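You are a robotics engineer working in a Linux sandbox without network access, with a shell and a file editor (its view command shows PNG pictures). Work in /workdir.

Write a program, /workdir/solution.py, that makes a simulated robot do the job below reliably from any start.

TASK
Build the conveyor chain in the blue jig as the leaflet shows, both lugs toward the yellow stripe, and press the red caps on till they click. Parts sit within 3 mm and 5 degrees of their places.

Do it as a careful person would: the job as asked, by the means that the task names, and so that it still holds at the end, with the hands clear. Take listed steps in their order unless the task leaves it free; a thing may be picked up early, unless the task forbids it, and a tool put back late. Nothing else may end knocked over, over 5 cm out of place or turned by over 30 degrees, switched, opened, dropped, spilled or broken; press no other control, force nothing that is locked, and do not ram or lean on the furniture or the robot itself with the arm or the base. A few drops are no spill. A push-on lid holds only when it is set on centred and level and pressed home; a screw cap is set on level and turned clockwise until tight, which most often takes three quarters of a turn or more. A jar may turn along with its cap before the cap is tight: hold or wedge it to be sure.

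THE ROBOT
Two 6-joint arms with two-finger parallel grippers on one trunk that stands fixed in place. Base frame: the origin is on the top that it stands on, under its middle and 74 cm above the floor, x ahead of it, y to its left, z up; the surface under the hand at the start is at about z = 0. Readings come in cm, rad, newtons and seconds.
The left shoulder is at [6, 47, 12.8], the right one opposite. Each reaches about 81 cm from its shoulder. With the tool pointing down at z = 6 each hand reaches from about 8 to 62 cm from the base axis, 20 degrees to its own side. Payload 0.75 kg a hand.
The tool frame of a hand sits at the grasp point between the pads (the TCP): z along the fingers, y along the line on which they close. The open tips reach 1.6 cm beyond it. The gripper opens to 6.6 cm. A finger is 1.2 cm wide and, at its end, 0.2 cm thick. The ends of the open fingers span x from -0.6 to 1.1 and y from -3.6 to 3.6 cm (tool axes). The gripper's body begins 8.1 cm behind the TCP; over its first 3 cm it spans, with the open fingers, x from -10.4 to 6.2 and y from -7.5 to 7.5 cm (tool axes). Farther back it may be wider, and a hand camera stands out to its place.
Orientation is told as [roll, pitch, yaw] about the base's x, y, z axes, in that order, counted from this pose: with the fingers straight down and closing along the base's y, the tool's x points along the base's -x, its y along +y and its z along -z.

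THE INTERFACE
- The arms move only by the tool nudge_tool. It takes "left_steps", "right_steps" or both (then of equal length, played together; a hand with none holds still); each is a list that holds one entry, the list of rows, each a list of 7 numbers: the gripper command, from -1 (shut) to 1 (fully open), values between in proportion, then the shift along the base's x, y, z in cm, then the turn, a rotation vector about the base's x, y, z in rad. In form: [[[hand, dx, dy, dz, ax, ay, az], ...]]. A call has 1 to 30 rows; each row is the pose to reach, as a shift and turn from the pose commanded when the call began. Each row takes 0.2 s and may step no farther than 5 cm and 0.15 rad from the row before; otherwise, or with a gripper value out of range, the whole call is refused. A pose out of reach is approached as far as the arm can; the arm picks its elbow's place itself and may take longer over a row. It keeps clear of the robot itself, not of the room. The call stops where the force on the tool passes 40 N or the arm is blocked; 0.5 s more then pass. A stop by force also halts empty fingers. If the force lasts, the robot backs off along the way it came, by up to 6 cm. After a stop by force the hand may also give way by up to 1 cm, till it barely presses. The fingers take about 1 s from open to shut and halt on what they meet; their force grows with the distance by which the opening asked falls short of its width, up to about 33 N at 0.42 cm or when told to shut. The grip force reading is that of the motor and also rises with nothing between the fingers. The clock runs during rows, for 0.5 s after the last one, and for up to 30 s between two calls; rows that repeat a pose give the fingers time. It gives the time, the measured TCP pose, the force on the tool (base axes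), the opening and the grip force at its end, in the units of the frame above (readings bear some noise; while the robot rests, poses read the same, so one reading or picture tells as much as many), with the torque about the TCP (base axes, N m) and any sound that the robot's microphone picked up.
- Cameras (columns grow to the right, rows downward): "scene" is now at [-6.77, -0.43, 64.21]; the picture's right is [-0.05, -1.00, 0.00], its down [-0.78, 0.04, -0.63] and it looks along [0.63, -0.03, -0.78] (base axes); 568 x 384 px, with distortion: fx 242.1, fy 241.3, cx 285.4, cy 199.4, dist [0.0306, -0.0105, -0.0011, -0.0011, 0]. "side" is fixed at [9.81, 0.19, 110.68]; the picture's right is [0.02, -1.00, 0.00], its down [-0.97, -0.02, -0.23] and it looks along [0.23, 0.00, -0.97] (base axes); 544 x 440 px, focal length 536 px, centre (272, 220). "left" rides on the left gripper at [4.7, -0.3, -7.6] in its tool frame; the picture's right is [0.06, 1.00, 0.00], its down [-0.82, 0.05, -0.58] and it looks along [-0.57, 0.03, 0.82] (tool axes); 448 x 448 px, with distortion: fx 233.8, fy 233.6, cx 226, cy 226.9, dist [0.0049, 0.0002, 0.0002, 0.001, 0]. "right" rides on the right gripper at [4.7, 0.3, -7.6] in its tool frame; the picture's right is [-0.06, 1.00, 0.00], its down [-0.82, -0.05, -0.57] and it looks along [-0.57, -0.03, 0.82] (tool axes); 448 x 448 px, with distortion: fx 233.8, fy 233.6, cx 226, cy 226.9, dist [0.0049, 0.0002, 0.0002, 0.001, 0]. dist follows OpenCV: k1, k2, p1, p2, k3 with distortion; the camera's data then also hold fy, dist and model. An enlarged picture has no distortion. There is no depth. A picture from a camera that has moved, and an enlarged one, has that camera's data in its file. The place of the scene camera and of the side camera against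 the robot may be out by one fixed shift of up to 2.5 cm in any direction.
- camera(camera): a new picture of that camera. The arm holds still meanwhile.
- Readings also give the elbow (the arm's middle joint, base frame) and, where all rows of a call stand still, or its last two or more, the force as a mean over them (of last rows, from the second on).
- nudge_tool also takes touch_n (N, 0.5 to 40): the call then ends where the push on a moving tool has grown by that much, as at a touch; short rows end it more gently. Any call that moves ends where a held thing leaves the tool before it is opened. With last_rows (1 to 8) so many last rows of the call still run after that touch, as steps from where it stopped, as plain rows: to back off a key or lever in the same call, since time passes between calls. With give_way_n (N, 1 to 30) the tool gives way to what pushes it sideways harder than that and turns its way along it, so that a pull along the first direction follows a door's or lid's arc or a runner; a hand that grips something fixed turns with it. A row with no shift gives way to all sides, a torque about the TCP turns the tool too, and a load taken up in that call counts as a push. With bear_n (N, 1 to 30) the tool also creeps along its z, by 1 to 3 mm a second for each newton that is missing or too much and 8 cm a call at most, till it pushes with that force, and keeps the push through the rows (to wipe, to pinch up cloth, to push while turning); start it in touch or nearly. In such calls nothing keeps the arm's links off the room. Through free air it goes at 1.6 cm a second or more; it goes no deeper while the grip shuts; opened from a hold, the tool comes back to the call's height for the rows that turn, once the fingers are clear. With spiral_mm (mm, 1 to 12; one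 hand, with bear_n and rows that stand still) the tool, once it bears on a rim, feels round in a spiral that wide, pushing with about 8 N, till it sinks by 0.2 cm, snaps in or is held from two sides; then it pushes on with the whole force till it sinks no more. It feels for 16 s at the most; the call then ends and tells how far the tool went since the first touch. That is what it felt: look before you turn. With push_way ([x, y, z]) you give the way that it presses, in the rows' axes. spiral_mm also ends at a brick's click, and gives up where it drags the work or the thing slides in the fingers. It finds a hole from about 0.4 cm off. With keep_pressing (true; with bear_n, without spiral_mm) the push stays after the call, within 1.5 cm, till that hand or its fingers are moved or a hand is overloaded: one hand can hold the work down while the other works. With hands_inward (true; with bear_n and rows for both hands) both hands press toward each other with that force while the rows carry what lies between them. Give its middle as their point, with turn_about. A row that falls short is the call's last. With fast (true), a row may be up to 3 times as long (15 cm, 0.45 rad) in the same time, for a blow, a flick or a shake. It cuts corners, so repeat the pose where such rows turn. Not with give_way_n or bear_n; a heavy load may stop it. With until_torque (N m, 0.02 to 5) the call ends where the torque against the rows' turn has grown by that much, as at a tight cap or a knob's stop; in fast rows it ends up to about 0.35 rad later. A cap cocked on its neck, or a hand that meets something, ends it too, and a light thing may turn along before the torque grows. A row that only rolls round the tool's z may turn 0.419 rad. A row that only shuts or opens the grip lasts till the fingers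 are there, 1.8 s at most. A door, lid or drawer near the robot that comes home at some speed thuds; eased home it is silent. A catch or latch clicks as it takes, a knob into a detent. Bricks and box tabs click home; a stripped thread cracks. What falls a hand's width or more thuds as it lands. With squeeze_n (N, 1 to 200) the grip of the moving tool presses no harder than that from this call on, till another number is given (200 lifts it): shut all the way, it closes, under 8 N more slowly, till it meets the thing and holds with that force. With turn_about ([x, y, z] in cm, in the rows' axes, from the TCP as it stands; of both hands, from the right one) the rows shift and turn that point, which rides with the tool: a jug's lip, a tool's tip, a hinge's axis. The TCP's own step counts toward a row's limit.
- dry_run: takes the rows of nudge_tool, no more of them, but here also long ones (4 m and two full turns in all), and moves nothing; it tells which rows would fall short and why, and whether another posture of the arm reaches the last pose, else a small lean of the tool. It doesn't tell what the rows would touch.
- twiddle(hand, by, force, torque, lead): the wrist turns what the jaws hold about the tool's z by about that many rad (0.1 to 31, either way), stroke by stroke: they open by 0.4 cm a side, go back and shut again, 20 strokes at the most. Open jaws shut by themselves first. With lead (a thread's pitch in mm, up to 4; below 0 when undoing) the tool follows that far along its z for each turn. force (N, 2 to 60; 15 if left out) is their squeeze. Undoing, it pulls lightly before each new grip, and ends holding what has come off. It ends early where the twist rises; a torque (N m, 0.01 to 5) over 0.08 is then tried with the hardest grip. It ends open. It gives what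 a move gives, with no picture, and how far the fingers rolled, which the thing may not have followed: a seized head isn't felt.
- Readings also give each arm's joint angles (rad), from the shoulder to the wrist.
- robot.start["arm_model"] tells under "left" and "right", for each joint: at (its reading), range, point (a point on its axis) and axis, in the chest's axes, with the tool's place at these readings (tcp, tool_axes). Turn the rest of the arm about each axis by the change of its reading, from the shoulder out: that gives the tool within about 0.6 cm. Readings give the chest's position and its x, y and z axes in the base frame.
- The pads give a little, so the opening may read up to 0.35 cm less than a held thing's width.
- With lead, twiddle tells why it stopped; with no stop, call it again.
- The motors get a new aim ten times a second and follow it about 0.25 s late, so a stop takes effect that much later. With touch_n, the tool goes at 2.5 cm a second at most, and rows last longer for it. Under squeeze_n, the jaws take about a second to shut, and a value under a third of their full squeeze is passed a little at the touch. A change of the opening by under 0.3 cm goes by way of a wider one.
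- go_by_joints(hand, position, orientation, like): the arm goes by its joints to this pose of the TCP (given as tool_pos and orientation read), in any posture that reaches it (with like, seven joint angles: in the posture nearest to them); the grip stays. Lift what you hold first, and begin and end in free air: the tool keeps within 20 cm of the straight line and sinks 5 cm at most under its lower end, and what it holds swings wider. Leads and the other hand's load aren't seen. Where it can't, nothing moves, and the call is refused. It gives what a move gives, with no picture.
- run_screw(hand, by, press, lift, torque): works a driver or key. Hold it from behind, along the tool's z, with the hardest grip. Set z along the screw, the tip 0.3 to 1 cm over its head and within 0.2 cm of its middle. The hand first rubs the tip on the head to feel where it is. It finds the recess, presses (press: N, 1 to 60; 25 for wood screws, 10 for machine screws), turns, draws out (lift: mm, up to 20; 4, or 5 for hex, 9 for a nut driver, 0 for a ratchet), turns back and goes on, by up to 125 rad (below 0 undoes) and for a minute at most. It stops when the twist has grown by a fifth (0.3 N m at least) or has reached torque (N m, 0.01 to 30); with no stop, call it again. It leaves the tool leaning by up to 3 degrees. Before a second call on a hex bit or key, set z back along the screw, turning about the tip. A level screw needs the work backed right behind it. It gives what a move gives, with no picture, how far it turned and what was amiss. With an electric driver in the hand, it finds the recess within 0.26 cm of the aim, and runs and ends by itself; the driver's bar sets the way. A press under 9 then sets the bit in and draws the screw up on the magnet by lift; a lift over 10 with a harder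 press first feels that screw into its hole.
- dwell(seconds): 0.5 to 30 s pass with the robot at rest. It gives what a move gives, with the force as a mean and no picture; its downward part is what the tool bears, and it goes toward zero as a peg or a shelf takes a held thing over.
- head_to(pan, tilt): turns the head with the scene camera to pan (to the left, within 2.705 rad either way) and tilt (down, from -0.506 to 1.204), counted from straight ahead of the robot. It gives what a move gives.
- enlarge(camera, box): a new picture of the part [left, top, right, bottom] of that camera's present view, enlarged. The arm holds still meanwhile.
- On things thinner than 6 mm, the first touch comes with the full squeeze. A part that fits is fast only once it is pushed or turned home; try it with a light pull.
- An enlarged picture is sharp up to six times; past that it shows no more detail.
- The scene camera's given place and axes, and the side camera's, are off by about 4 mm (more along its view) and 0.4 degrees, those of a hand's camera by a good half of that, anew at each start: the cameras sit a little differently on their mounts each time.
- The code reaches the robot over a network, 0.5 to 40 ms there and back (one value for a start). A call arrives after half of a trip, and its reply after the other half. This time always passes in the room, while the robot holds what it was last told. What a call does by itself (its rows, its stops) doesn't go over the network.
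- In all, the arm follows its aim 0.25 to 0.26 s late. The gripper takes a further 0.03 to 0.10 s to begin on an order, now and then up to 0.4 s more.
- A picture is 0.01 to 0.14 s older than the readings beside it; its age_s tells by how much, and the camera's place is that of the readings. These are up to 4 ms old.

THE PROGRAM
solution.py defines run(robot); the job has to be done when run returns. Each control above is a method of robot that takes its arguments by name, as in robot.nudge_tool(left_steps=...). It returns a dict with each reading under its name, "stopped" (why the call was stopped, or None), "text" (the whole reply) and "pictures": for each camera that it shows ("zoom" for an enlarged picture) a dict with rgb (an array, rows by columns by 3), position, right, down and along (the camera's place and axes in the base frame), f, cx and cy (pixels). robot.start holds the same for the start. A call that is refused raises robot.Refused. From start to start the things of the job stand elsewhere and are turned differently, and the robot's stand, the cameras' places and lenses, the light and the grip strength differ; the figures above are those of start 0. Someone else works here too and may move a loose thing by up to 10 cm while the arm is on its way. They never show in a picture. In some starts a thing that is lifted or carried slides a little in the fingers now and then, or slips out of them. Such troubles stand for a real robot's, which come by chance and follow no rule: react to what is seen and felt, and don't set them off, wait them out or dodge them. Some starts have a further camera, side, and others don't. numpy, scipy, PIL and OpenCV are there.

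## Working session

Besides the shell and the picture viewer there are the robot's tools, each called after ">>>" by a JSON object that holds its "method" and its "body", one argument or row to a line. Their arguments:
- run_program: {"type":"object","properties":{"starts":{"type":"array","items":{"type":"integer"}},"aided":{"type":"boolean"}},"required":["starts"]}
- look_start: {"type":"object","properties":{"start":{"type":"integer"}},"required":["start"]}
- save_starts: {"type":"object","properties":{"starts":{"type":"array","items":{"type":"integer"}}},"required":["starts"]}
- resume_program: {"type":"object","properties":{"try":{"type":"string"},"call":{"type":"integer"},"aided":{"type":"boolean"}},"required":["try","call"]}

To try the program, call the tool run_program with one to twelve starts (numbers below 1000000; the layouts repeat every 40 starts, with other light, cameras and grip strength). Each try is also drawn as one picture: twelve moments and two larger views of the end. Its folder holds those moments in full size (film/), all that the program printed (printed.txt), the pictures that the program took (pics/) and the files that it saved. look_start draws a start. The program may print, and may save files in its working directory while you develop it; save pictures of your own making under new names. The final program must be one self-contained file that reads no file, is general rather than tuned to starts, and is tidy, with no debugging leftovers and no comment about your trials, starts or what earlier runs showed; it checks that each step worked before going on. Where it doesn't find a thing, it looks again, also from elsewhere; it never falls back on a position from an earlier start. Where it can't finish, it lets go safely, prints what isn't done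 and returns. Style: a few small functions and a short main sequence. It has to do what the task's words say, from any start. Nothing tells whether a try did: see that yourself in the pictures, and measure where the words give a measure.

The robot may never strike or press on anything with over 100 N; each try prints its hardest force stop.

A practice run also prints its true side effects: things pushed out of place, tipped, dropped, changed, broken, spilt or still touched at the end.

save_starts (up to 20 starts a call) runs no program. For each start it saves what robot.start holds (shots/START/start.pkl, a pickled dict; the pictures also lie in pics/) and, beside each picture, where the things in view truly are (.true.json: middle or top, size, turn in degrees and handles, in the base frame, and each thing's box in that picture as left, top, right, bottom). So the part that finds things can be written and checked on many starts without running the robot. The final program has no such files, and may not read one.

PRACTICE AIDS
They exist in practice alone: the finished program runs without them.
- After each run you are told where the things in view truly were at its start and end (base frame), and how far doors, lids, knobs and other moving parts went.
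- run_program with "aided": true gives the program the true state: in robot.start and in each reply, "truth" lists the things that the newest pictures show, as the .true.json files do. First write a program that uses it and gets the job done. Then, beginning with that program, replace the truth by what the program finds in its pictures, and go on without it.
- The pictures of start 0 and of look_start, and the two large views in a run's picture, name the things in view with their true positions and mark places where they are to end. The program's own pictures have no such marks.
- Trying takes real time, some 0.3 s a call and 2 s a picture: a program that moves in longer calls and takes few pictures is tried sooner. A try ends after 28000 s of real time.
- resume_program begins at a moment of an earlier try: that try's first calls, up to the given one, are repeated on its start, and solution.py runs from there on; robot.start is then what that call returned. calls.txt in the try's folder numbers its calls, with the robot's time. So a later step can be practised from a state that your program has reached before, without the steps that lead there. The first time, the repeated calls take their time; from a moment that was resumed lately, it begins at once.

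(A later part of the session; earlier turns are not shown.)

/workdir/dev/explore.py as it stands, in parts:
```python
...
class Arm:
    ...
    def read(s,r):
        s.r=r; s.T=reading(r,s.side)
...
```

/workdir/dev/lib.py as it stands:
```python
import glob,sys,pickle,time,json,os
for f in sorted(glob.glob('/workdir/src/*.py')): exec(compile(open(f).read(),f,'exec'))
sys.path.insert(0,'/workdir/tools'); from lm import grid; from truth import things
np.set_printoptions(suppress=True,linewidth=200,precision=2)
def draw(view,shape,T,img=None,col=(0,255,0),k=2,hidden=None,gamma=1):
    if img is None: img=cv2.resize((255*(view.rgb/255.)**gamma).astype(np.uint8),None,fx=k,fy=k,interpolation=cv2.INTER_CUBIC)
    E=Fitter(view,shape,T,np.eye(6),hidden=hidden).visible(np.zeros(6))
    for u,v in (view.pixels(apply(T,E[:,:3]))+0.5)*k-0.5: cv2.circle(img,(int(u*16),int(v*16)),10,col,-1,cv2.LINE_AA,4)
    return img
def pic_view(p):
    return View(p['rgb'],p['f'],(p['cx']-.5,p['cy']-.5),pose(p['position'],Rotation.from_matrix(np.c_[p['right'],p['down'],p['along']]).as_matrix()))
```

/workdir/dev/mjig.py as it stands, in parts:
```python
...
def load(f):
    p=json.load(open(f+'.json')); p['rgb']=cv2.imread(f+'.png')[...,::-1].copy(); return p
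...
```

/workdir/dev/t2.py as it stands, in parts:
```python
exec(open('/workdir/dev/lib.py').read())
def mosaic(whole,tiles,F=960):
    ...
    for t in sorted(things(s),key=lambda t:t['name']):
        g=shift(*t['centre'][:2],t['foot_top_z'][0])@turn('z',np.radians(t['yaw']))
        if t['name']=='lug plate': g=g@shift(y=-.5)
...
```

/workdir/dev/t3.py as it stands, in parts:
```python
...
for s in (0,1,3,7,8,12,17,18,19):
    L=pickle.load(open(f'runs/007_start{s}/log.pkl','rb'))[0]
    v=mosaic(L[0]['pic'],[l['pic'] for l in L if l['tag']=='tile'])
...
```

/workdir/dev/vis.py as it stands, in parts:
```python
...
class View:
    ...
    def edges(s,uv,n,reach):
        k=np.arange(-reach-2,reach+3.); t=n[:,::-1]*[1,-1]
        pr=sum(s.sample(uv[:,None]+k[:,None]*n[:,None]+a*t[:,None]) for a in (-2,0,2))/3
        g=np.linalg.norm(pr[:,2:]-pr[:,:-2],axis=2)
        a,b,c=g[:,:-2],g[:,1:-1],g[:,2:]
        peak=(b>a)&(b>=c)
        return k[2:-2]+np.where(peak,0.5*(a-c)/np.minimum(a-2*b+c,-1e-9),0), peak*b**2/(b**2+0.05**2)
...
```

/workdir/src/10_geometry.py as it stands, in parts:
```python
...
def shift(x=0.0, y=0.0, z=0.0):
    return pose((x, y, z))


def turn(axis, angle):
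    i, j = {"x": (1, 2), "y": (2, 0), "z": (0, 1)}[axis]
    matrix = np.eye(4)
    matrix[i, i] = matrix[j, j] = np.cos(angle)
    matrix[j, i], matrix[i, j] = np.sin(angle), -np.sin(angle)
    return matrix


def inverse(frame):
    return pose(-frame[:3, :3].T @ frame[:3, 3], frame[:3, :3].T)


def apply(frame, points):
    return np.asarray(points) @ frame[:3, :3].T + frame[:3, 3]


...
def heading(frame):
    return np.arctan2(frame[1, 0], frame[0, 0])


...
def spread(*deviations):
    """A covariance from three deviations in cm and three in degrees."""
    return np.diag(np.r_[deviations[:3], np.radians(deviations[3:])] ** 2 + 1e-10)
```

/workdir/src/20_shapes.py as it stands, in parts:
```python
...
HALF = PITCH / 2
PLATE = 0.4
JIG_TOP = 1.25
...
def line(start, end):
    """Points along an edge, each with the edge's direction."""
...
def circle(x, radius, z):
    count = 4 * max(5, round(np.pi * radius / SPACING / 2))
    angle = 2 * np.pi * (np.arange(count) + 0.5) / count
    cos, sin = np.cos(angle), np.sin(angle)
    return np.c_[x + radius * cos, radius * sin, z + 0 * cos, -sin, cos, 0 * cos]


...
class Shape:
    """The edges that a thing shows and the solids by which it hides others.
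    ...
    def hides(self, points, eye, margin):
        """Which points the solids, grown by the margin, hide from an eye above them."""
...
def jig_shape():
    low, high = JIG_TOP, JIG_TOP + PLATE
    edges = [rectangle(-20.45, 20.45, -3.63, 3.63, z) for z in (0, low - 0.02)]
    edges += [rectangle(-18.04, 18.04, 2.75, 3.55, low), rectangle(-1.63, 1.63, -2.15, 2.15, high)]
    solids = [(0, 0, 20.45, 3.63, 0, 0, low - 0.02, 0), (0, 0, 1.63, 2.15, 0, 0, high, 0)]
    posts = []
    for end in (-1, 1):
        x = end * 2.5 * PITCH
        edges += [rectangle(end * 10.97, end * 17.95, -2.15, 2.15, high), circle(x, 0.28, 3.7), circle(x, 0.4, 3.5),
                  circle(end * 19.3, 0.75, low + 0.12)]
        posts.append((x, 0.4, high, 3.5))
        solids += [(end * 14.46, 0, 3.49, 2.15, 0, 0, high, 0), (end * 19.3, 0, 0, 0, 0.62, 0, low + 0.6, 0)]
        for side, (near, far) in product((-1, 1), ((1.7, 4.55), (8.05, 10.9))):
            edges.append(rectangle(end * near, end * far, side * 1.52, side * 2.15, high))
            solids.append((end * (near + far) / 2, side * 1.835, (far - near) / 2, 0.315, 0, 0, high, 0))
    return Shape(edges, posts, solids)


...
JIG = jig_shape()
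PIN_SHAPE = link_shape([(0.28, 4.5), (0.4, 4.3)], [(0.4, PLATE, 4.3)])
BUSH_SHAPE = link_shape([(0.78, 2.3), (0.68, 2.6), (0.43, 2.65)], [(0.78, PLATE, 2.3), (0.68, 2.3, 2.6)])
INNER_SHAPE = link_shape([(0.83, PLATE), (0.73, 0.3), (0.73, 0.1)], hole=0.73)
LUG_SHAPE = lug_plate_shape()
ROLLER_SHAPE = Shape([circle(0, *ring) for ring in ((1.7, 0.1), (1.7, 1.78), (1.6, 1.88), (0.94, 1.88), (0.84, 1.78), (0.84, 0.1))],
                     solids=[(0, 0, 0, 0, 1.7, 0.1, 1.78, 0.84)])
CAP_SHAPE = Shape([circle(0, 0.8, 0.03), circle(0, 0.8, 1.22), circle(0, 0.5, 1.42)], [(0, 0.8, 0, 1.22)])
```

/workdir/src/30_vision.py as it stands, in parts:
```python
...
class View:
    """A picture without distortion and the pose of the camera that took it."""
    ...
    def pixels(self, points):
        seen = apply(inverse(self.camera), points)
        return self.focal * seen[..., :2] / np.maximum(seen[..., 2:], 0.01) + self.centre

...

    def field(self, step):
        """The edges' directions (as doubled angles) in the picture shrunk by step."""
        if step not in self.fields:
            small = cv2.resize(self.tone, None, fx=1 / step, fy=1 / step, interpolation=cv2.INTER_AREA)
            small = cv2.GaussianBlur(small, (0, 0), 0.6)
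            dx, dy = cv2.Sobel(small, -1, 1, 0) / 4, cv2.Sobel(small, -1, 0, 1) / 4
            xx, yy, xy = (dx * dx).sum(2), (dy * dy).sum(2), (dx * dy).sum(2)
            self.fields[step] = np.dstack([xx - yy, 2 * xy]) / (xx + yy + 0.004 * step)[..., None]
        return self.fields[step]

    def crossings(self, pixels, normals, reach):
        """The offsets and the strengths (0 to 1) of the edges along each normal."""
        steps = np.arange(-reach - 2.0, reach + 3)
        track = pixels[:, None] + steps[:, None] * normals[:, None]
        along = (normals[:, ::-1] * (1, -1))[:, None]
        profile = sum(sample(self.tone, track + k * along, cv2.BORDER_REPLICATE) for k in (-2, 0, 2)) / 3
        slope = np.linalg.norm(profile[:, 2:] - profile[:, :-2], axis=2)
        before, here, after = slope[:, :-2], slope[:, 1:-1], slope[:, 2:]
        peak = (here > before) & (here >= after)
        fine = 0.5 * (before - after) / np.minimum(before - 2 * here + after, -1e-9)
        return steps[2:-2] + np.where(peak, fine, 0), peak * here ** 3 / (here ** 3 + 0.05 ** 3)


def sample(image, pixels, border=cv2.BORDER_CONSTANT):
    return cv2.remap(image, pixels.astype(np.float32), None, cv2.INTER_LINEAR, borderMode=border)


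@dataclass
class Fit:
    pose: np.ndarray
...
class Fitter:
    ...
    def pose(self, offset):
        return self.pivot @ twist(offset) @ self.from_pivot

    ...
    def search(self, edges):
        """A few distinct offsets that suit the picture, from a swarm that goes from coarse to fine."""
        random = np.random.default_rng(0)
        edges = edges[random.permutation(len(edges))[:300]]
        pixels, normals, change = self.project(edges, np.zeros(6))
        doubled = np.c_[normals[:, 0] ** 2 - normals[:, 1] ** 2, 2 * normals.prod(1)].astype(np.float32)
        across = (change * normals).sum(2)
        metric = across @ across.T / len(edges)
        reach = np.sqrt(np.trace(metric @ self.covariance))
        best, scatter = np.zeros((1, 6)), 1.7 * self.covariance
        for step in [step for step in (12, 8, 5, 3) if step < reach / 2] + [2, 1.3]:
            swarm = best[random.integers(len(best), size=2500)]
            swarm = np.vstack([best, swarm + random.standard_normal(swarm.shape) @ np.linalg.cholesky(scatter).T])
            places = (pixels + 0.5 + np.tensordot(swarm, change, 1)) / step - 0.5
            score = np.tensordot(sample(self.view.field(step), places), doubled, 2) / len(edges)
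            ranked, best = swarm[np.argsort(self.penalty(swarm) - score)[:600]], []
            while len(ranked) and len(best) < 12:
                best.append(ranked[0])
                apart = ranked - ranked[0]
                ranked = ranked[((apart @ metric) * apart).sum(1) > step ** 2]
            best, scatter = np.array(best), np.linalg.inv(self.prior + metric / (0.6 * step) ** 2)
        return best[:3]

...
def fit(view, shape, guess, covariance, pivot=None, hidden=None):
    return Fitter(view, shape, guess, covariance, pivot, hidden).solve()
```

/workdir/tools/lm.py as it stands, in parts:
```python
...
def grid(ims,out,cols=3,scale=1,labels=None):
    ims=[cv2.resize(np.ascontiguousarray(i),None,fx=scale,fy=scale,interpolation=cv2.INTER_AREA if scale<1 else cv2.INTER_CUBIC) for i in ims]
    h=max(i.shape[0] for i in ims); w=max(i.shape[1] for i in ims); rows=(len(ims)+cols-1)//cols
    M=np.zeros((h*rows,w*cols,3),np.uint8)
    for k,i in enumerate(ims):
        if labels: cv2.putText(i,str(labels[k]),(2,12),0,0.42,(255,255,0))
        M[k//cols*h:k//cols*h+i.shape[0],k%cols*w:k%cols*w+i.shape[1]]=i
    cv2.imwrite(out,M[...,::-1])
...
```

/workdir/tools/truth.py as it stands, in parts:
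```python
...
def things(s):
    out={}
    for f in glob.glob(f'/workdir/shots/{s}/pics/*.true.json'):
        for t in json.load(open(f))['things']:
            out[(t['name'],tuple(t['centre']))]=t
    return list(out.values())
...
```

View /workdir/view/a.png

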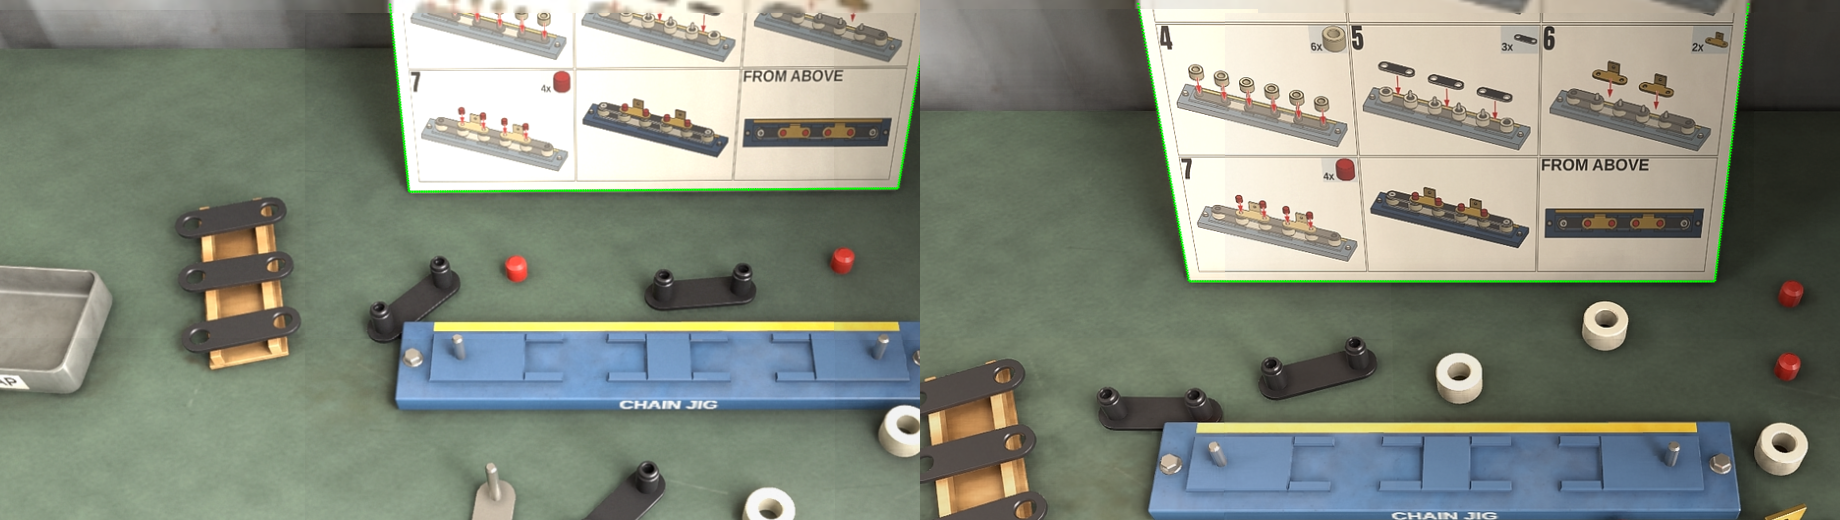

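```bash
cd /workdir && python - <<'EOF'
import re
p='src/30_vision.py'; s=open(p).read()
old=s[s.index("    def field(self, step):"):s.index("    def crossings")]
new='''    def field(self, step):
        """The edges' directions in the picture shrunk by step."""
        if step not in self.fields:
            small = cv2.resize(self.tone, None, fx=1 / step, fy=1 / step, interpolation=cv2.INTER_AREA)
            self.fields[step] = directions(small, 0.004 * step)
        return self.fields[step]

'''
s=s.replace(old,new)
s=s.replace('''@dataclass
class Fit:''','''def directions(tone, faint):
    """The direction of the edge at each pixel as a doubled angle; it fades where the edge is faint."""
    smooth = cv2.GaussianBlur(tone, (0, 0), 0.6)
    dx, dy = cv2.Sobel(smooth, -1, 1, 0) / 4, cv2.Sobel(smooth, -1, 0, 1) / 4
    xx, yy, xy = (dx * dx).sum(2), (dy * dy).sum(2), (dx * dy).sum(2)
    return np.dstack([xx - yy, 2 * xy]) / (xx + yy + faint)[..., None]


def doubled(normals):
    return np.c_[normals[:, 0] ** 2 - normals[:, 1] ** 2, 2 * normals.prod(1)].astype(np.float32)


def lens_of(picture):
    matrix = [[picture["f"], 0, picture["cx"] - 0.5], [0, picture.get("fy", picture["f"]), picture["cy"] - 0.5], [0, 0, 1]]
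    return np.array(matrix), np.array(picture.get("dist", np.zeros(5)), float)


def camera_of(picture):
    axes = np.c_[picture["right"], picture["down"], picture["along"]]
    return pose(picture["position"], Rotation.from_matrix(axes).as_matrix())


@dataclass
class Fit:''')
s=s.replace('''        doubled = np.c_[normals[:, 0] ** 2 - normals[:, 1] ** 2, 2 * normals.prod(1)].astype(np.float32)
''','').replace("places), doubled, 2)","places), doubled(normals), 2)")
open(p,'w').write(s)
p='src/20_shapes.py'; s=open(p).read()
s=s.replace("circle(x, 0.28, 3.7), circle(x, 0.4, 3.5)","circle(x, 0.28, 3.95), circle(x, 0.4, 3.75)").replace("(x, 0.4, high, 3.5)","(x, 0.4, high, 3.75)")
s+='''LEAFLET = Shape([line((-20.9, 0, 0), (20.9, 0, 0))] + [line((x, 0, 0), (x, 12, 20.8)) for x in (-20.9, 20.9)])


@dataclass(eq=False)
class Kind:
    name: str
    shape: Shape
    seats: tuple        # its places along the jig, in pitches
    level: float        # the height of its underside there
    height: float
    face: float         # the height of its flat top face
    tint: tuple         # that face against the table: log ratios of red, of blue and of brightness
    stock: float = 0.0  # the height at which it is supplied


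PIN_LINK = Kind("pin link", PIN_SHAPE, (-1, 1), JIG_TOP, 4.5, PLATE, (0.17, 0.04, 0.2))
BUSH_LINK = Kind("bush link", BUSH_SHAPE, (0, -2, 2), JIG_TOP + 0.4, 2.7, PLATE, (0.15, 0.13, -0.7))
ROLLER = Kind("roller", ROLLER_SHAPE, (-2.5, -1.5, -0.5, 0.5, 1.5, 2.5), JIG_TOP + 0.8, 1.88, 1.8, (0.15, 0.04, 0.8))
INNER_PLATE = Kind("inner plate", INNER_SHAPE, (2, 0, -2), JIG_TOP + 2.7, PLATE, PLATE, (0.14, 0.12, -0.45), 1.4)
LUG_PLATE = Kind("lug plate", LUG_SHAPE, (-1, 1), JIG_TOP + 3.1, 2.7, PLATE, (0.32, -0.6, 0.1))
CAP = Kind("cap", CAP_SHAPE, (-1.5, -0.5, 0.5, 1.5), JIG_TOP + 3.5, 1.42, 1.22, (1.2, 0.1, -0.5))
KINDS = PIN_LINK, BUSH_LINK, ROLLER, INNER_PLATE, LUG_PLATE, CAP
ROUND = ROLLER, CAP


@dataclass(eq=False)
class Part:
    kind: Kind
    pose: np.ndarray
'''
open(p,'w').write(s)
EOF
cat > src/40_survey.py <<'EOF'
# ---------------------------------------------------------------- finding things on the table

CELL = 0.25
GRID = np.dstack(np.meshgrid(np.arange(-10, 78, CELL), np.arange(-66, 62, CELL), indexing="ij"))


def panorama(robot, pan=0.0):
    """A sharp view of the table, pieced together from enlarged pictures of the scene camera."""
    robot.head_to(pan=pan, tilt=1.1)
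    whole = robot.camera(camera="scene")["pictures"]["scene"]
    focal, size = 960, (1640, 1060)
    sharp = np.array([[focal, 0, size[0] / 2], [0, focal, size[1] / 2], [0, 0, 1]])
    rough = sample(whole["rgb"], cv2.initUndistortRectifyMap(*lens_of(whole), None, sharp, size, cv2.CV_32FC2)[0])
    rgb = rough.copy()
    for y, x in product((-0.34, 0, 0.34), (-0.55, 0, 0.55)):
        rays = np.array([[x - 0.29, y - 0.19, 1], [x + 0.29, y + 0.19, 1]])
        corners = cv2.projectPoints(rays, np.zeros(3), np.zeros(3), *lens_of(whole))[0]
        box = np.clip(corners, 0, whole["rgb"].shape[1::-1]).astype(int).ravel().tolist()
        tile = robot.enlarge(camera="scene", box=box)["pictures"]["zoom"]
        onto = (sharp @ np.linalg.inv(lens_of(tile)[0]))[:2]
        under = cv2.warpAffine(rough, onto, tile["rgb"].shape[1::-1], flags=cv2.WARP_INVERSE_MAP)
        matched = np.clip(tile["rgb"] * (under.mean((0, 1)) / tile["rgb"].mean((0, 1))), 0, 255)
        cv2.warpAffine(matched.astype(np.uint8), onto, size, rgb, borderMode=cv2.BORDER_TRANSPARENT)
    return View(rgb, focal, sharp[:2, 2], camera_of(whole))


def from_above(view, z):
    """The view laid out over the table's grid, true for things at the height z."""
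    return sample(cv2.GaussianBlur(view.rgb, (0, 0), 1), view.pixels(np.insert(GRID, 2, z, axis=2)))


def find_jig(view):
    """The jig's pose, with y toward the yellow stripe."""
    red, green, blue = from_above(view, JIG_TOP).astype(float).transpose(2, 0, 1)
    mask = (blue > 1.25 * red + 5) & (blue > 1.12 * green)
    _, labels, stats, _ = cv2.connectedComponentsWithStats(mask.astype(np.uint8))
    for label in 1 + np.argsort(-stats[1:, cv2.CC_STAT_AREA])[:2]:
        cells = GRID[labels == label]
        along = np.linalg.svd(cells - cells.mean(0), full_matrices=False)[2][0]
        guess = shift(*cells.mean(0)) @ turn("z", np.arctan2(along[1], along[0]))
        yellow = (GRID[np.minimum(red, green) > 1.3 * blue] - guess[:2, 3]) @ guess[:2, :2]
        if yellow[(abs(yellow) < (18, 4.2)).all(1), 1].sum() < 0:
            guess = guess @ turn("z", np.pi)
        rough = fit(view, JIG, guess, spread(1, 1.2, 1.8, 0.2, 0.2, 2))
        found = fit(view, JIG, rough.pose, spread(0.2, 0.2, 0.3, 0.05, 0.05, 0.3))
        if found.support > 0.55:
            return found.pose
    return None


def find_leaflet(view, jig):
    """The pose of the foot of the leaflet, which leans behind the jig."""
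    behind = shift(jig[0, 3] + 18, jig[1, 3]) @ turn("z", -np.pi / 2)
    return fit(view, LEAFLET, behind, spread(3, 1, 0.1, 0.5, 0, 3)).pose


def likely_places(view, kind, z):
    """Scored poses at the height z where the view has the outline and the tint of a kind's top face."""
    rgb = from_above(view, z + kind.face)
    field = directions(np.log(rgb.astype(np.float32) + 50), 0.006)
    red, green, blue = np.log((rgb + 8.0) / (cv2.medianBlur(rgb, 61) + 8.0)).transpose(2, 0, 1)
    slack = np.add((0.04, 0.12, 0.12), 0.3 * np.abs(kind.tint))
    tinted = np.exp(-0.5 * (((np.dstack([red - green, blue - green, green]) - kind.tint) / slack) ** 2).sum(2))
    outline = kind.shape.edges[abs(kind.shape.edges[:, 2] - kind.face) < 0.03]
    angles = [0.0] if kind in ROUND else np.arange(0, np.pi, np.pi / 24)
    scores = []
    for angle in angles:
        cells = np.round(apply(turn("z", angle), outline[:, :3])[:, :2] / CELL).astype(np.int32) + 20
        kernel, face = np.zeros((41, 41, 2), np.float32), np.zeros((41, 41), np.float32)
        np.add.at(kernel, tuple(cells.T), doubled(apply(turn("z", angle), outline[:, 3:])[:, :2] * (1, -1)))
        cv2.fillConvexPoly(face, cv2.convexHull(cells[:, ::-1].copy()), 1)
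        edged = sum(cv2.filter2D(field[..., k], -1, kernel[..., k]) for k in (0, 1)) / len(outline)
        scores.append(edged * (0.4 + cv2.filter2D(tinted, -1, face / face.sum())))
    best, turned = np.max(scores, axis=0), np.argmax(scores, axis=0)
    peaks = np.argwhere((best > 0.1) & (best == cv2.dilate(best, np.ones((11, 11)))))
    return [(best[i, j], kind, shift(*GRID[i, j], z) @ turn("z", angles[turned[i, j]])) for i, j in peaks]


def spine(part):
    """Points along the middle line of a part, on the table."""
    return apply(part.pose, np.outer(np.linspace(-1, 1, 7) * (part.kind not in ROUND), (HALF, 0, 0)))[:, :2]


def apart(one, other):
    return np.linalg.norm(spine(one)[:, None] - spine(other), axis=2).min()


def find_parts(view, wanted, known, hidden):
    """The parts of the wanted kinds in a view, leaving out the known ones and what is hidden."""
    wanted, found = list(wanted), []
    places = [place for kind in KINDS if kind in wanted for z in {0.0, kind.stock} for place in likely_places(view, kind, z)]
    for _, kind, guess in sorted(places, key=lambda place: -place[0]):
        if kind not in wanted or hidden(apply(guess, [(0, 0, kind.face)]))[0]:
            continue
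        if any(apart(Part(kind, guess), part) < 1.5 for part in known + found):
            continue
        guesses = [guess, guess @ turn("z", np.pi)] if kind is LUG_PLATE else [guess]
        leeway = spread(0.3, 0.3, 0, 0, 0, 0 if kind in ROUND else 4)
        best = max((fit(view, kind.shape, each, leeway, hidden=hidden) for each in guesses), key=lambda each: each.support)
        if DEBUG: print(kind.name, round(_,2), guess[:3,3], round(best.support,2))
        if best.support > 0.5:
            wanted.remove(kind)
            found.append(Part(kind, best.pose))
    return found
EOF
cat > dev/t4.py <<'EOF'
exec(open('/workdir/dev/lib.py').read())
DEBUG=len(sys.argv)>1
class Replay:
    def __init__(s,L): s.L=list(L)
    def head_to(s,**k): pass
    def camera(s,camera): return dict(pictures={camera:s.L.pop(0)['pic']})
    def enlarge(s,**k): return dict(pictures={'zoom':s.L.pop(0)['pic']})
ims=[]
for s in [int(a) for a in sys.argv[1:]] or (0,1,3,7,8,12,17,18,19):
    L=pickle.load(open(f'runs/007_start{s}/log.pkl','rb'))[0]
    t0=time.time(); v=panorama(Replay(L)); J=find_jig(v); v.camera[2,3]-=J[2,3]; J=shift(*J[:2,3])@turn('z',heading(J)); F=find_leaflet(v,J)
    def hidden(P):
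        eye=v.camera[:3,3]
        h=JIG.hides(apply(inverse(J),P),apply(inverse(J),eye),0.05)
        poly=v.pixels(apply(F,[(-21,0,0),(21,0,0),(21,17,30),(-21,17,30)])).astype(np.float32)
        return h|(np.array([cv2.pointPolygonTest(poly,p,False)>0 for p in v.pixels(P)]))
    parts=find_parts(v,[k for k in KINDS for _ in k.seats],[],hidden)
    o=[]
    for t in things(s):
        m=min([np.linalg.norm(p.pose[:3,3]-[*t['centre'][:2],t['foot_top_z'][0]]) for p in parts if p.kind.name in t['name']]+[99])
        if m>1.8: o.append((t['name'],t['centre'],round(m,1)))
    print(s,len(parts),round(time.time()-t0,1),o,[p.pose[2,3].round(1) for p in parts if p.kind is INNER_PLATE])
    im=None
    for p in parts: im=draw(v,p.kind.shape,p.pose,im,k=1,col=[(255,255,255),(0,255,255),(255,0,255),(255,128,0),(255,255,0),(0,255,0)][KINDS.index(p.kind)])
    ims.append(im)
grid(ims,'view/a.png',3,.4)
EOF
python dev/t4.py; python dev/t4.py 12
```

```text
0 20 4.2 [('inner plate', [33.7, 38.7, 1.6], np.float64(1.9)), ('inner plate', [39.5, 36.9, 1.6], np.float64(1.9)), ('inner plate', [45.2, 35.1, 1.6], np.float64(1.9))] [np.float64(0.0), np.float64(0.0), np.float64(0.0)]
1 20 4.3 [('bush link', [42.8, 14.0, 1.4], np.float64(13.5)), ('inner plate', [39.3, 26.9, 1.6], np.float64(6.7))] [np.float64(0.0), np.float64(1.4), np.float64(0.0)]
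3 20 4.2 [] [np.float64(0.0), np.float64(0.0), np.float64(1.4)]
7 20 4.1 [] [np.float64(1.4), np.float64(0.0), np.float64(0.0)]
8 20 4.1 [('inner plate', [44.2, 32.5, 1.6], np.float64(2.1)), ('inner plate', [50.2, 32.9, 1.6], np.float64(2.1))] [np.float64(1.4), np.float64(0.0), np.float64(0.0)]
12 20 4.0 [('inner plate', [27.4, 37.7, 1.6], np.float64(1.8)), ('inner plate', [33.0, 39.8, 1.6], np.float64(1.9))] [np.float64(0.0), np.float64(0.0), np.float64(0.0)]
17 20 4.2 [] [np.float64(-0.0), np.float64(0.0), np.float64(1.4)]
18 20 3.9 [('bush link', [34.4, -16.0, 1.4], np.float64(19.3)), ('inner plate', [39.8, 28.7, 1.6], np.float64(5.5))] [np.float64(1.4), np.float64(0.0), np.float64(0.0)]
19 20 4.5 [] [np.float64(-0.0), np.float64(1.4), np.float64(1.4)]
roller 1.06 [ 35.75 -42.25   0.  ] 0.83
roller 1.05 [ 34.   -28.25   0.  ] 0.8
roller 1.04 [38.75 -7.5   0.  ] 0.79
roller 1.04 [ 38.   -35.75   0.  ] 0.81
bush link 0.96 [14.5   7.25  0.  ] 0.79
roller 0.95 [ 27.75 -19.5    0.  ] 0.76
pin link 0.92 [12.25 21.75  0.  ] 0.77
roller 0.92 [33.75  3.5   0.  ] 0.74
pin link 0.84 [ 6.75 32.75  0.  ] 0.69
bush link 0.79 [34.75 14.    0.  ] 0.84
bush link 0.67 [31.5  25.75  0.  ] 0.83
inner plate 0.66 [22.  36.5  0. ] 0.68
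inner plate 0.63 [33.5 41.   0. ] 0.7
lug plate 0.62 [ 19.5 -19.5   0. ] 0.82
cap 0.61 [ 42.25 -22.25   0.  ] 0.77
cap 0.61 [ 35.25 -21.25   0.  ] 0.77
inner plate 0.6 [27.75 38.75  0.  ] 0.67
cap 0.59 [15.  -6.5  0. ] 0.86
cap 0.55 [21. -8.  0.] 0.83
lug plate 0.34 [  8.5  -32.25   0.  ] 0.76
12 20 4.2 [('inner plate', [27.4, 37.7, 1.6], np.float64(1.8)), ('inner plate', [33.0, 39.8, 1.6], np.float64(1.9))] [np.float64(0.0), np.float64(0.0), np.float64(0.0)]
```

```bash
cd /workdir && python - <<'EOF'
p='src/40_survey.py'; s=open(p).read()
s=s[:s.index("def find_parts")]
s=s.replace('''def likely_places(view, kind, z):
    """Scored poses at the height z where the view has the outline and the tint of a kind's top face."""
    rgb = from_above(view, z + kind.face)''','''def likely_parts(view, kind):
    """Scored guesses where the view has the outline and the tint of a kind's top face."""
    rgb = from_above(view, kind.stock + kind.face)''').replace('''[(best[i, j], kind, shift(*GRID[i, j], z) @ turn("z", angles[turned[i, j]])) for i, j in peaks]''','''[(best[i, j], Part(kind, shift(*GRID[i, j], kind.stock) @ turn("z", angles[turned[i, j]]))) for i, j in peaks]''')
s+='''def find_parts(view, wanted, known, hidden):
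    """The parts of the wanted kinds in a view, leaving out the known ones and what is hidden."""
    wanted, found = list(wanted), []
    guesses = sorted((guess for kind in KINDS for guess in likely_parts(view, kind)), key=lambda guess: -guess[0])
    guesses = [(score, part) for score, part in guesses[:300] if not hidden(apply(part.pose, [(0, 0, part.kind.face)]))[0]
               and all(apart(part, other) > 1.5 for other in known)]
    while guesses and wanted:
        top, first = guesses[0]
        rivals = []
        for score, part in guesses:
            if score > 0.5 * top and np.linalg.norm((part.pose - first.pose)[:2, 3]) < 2.5:
                leeway = spread(0.3, 0.3, 0, 0, 0, 0 if part.kind in ROUND else 4)
                for flip in (0, np.pi) if part.kind is LUG_PLATE else (0,):
                    rivals.append((score, part.kind, fit(view, part.kind.shape, part.pose @ turn("z", flip), leeway, hidden=hidden)))
        score, kind, best = max(rivals, key=lambda rival: rival[2].support + 0.2 * rival[0])
        if DEBUG: print(first.pose[:3,3],[(k.name[:3],round(float(s),2),round(float(f.support),2)) for s,k,f in rivals])
        del guesses[0]
        if best.support > 0.52:
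            guesses = [guess for guess in guesses if apart(guess[1], Part(kind, best.pose)) > 2]
            if kind in wanted:
                wanted.remove(kind)
                found.append(Part(kind, best.pose))
    return found
'''
open(p,'w').write(s)
EOF
python dev/t4.py 1;python dev/t4.py
```

```text
[ 50.  -35.5   0. ] [('rol', 1.05, 0.79)]
[ 37.5  -45.75   0.  ] [('rol', 1.02, 0.78)]
[23.25 -2.    0.  ] [('bus', 0.9, 0.72), ('inn', 0.55, 0.61)]
[21.5   6.75  0.  ] [('pin', 0.88, 0.81)]
[ 29.75 -23.5    0.  ] [('rol', 0.87, 0.69)]
[43.25 -9.25  0.  ] [('bus', 0.84, 0.82), ('inn', 0.57, 0.56)]
[14.75 23.5   0.  ] [('pin', 0.8, 0.65)]
[40.5  51.75  0.  ] [('pin', 0.72, 0.34)]
[51.5 30.   0. ] [('bus', 0.71, 0.43), ('inn', 0.62, 0.71)]
[39.5  27.25  0.  ] [('bus', 0.65, 0.54), ('inn', 0.64, 0.77)]
[45.5  5.5  0. ] [('cap', 0.64, 0.78)]
[42.   13.75  0.  ] [('bus', 0.64, 0.77), ('inn', 0.4, 0.54)]
[ 37.25 -28.5    0.  ] [('cap', 0.61, 0.77)]
[ 22.75 -12.75   0.  ] [('rol', 0.61, 0.63), ('cap', 0.36, 0.43)]
[ 46.5 -21.    0. ] [('cap', 0.59, 0.79)]
[ 27.5 -35.    0. ] [('lug', 0.55, 0.58), ('lug', 0.55, 0.82), ('pin', 0.34, 0.48), ('bus', 0.34, 0.48), ('inn', 0.32, 0.53)]
[44.25 27.75  1.4 ] [('inn', 0.54, 0.7), ('bus', 0.51, 0.48)]
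[ 23.  -47.5   0. ] [('rol', 0.52, 0.72), ('cap', 0.38, 0.58)]
[0. 1. 0.] [('bus', 0.51, 0.25), ('inn', 0.35, 0.3)]
[ 15.   -17.75   0.  ] [('rol', 0.5, 0.61), ('cap', 0.38, 0.4)]
[39.  39.5  0. ] [('pin', 0.46, 0.33), ('bus', 0.26, 0.38)]
[ 19. -29.   0.] [('cap', 0.45, 0.91)]
[44.5  44.25  0.  ] [('pin', 0.44, 0.35), ('pin', 0.39, 0.32), ('bus', 0.31, 0.42), ('inn', 0.29, 0.42), ('pin', 0.28, 0.29), ('bus', 0.26, 0.41)]
[ 62.75 -34.75   0.  ] [('lug', 0.43, 0.72), ('lug', 0.43, 0.53), ('pin', 0.27, 0.4), ('bus', 0.27, 0.35), ('inn', 0.23, 0.5)]
1 20 4.7 [] [np.float64(1.4), np.float64(1.4), np.float64(1.4)]
0 20 4.4 [] [np.float64(1.4), np.float64(1.4), np.float64(1.4)]
1 20 5.1 [] [np.float64(1.4), np.float64(1.4), np.float64(1.4)]
3 20 6.3 [] [np.float64(1.4), np.float64(1.4), np.float64(1.4)]
7 20 10.5 [] [np.float64(1.4), np.float64(1.4), np.float64(1.4)]
8 20 4.4 [] [np.float64(1.4), np.float64(1.4), np.float64(1.4)]
12 20 5.0 [] [np.float64(1.4), np.float64(1.4), np.float64(1.4)]
17 20 4.9 [] [np.float64(1.4), np.float64(1.4), np.float64(1.4)]
18 20 4.3 [] [np.float64(1.4), np.float64(1.4), np.float64(1.4)]
19 20 6.1 [] [np.float64(1.4), np.float64(1.4), np.float64(1.4)]
```

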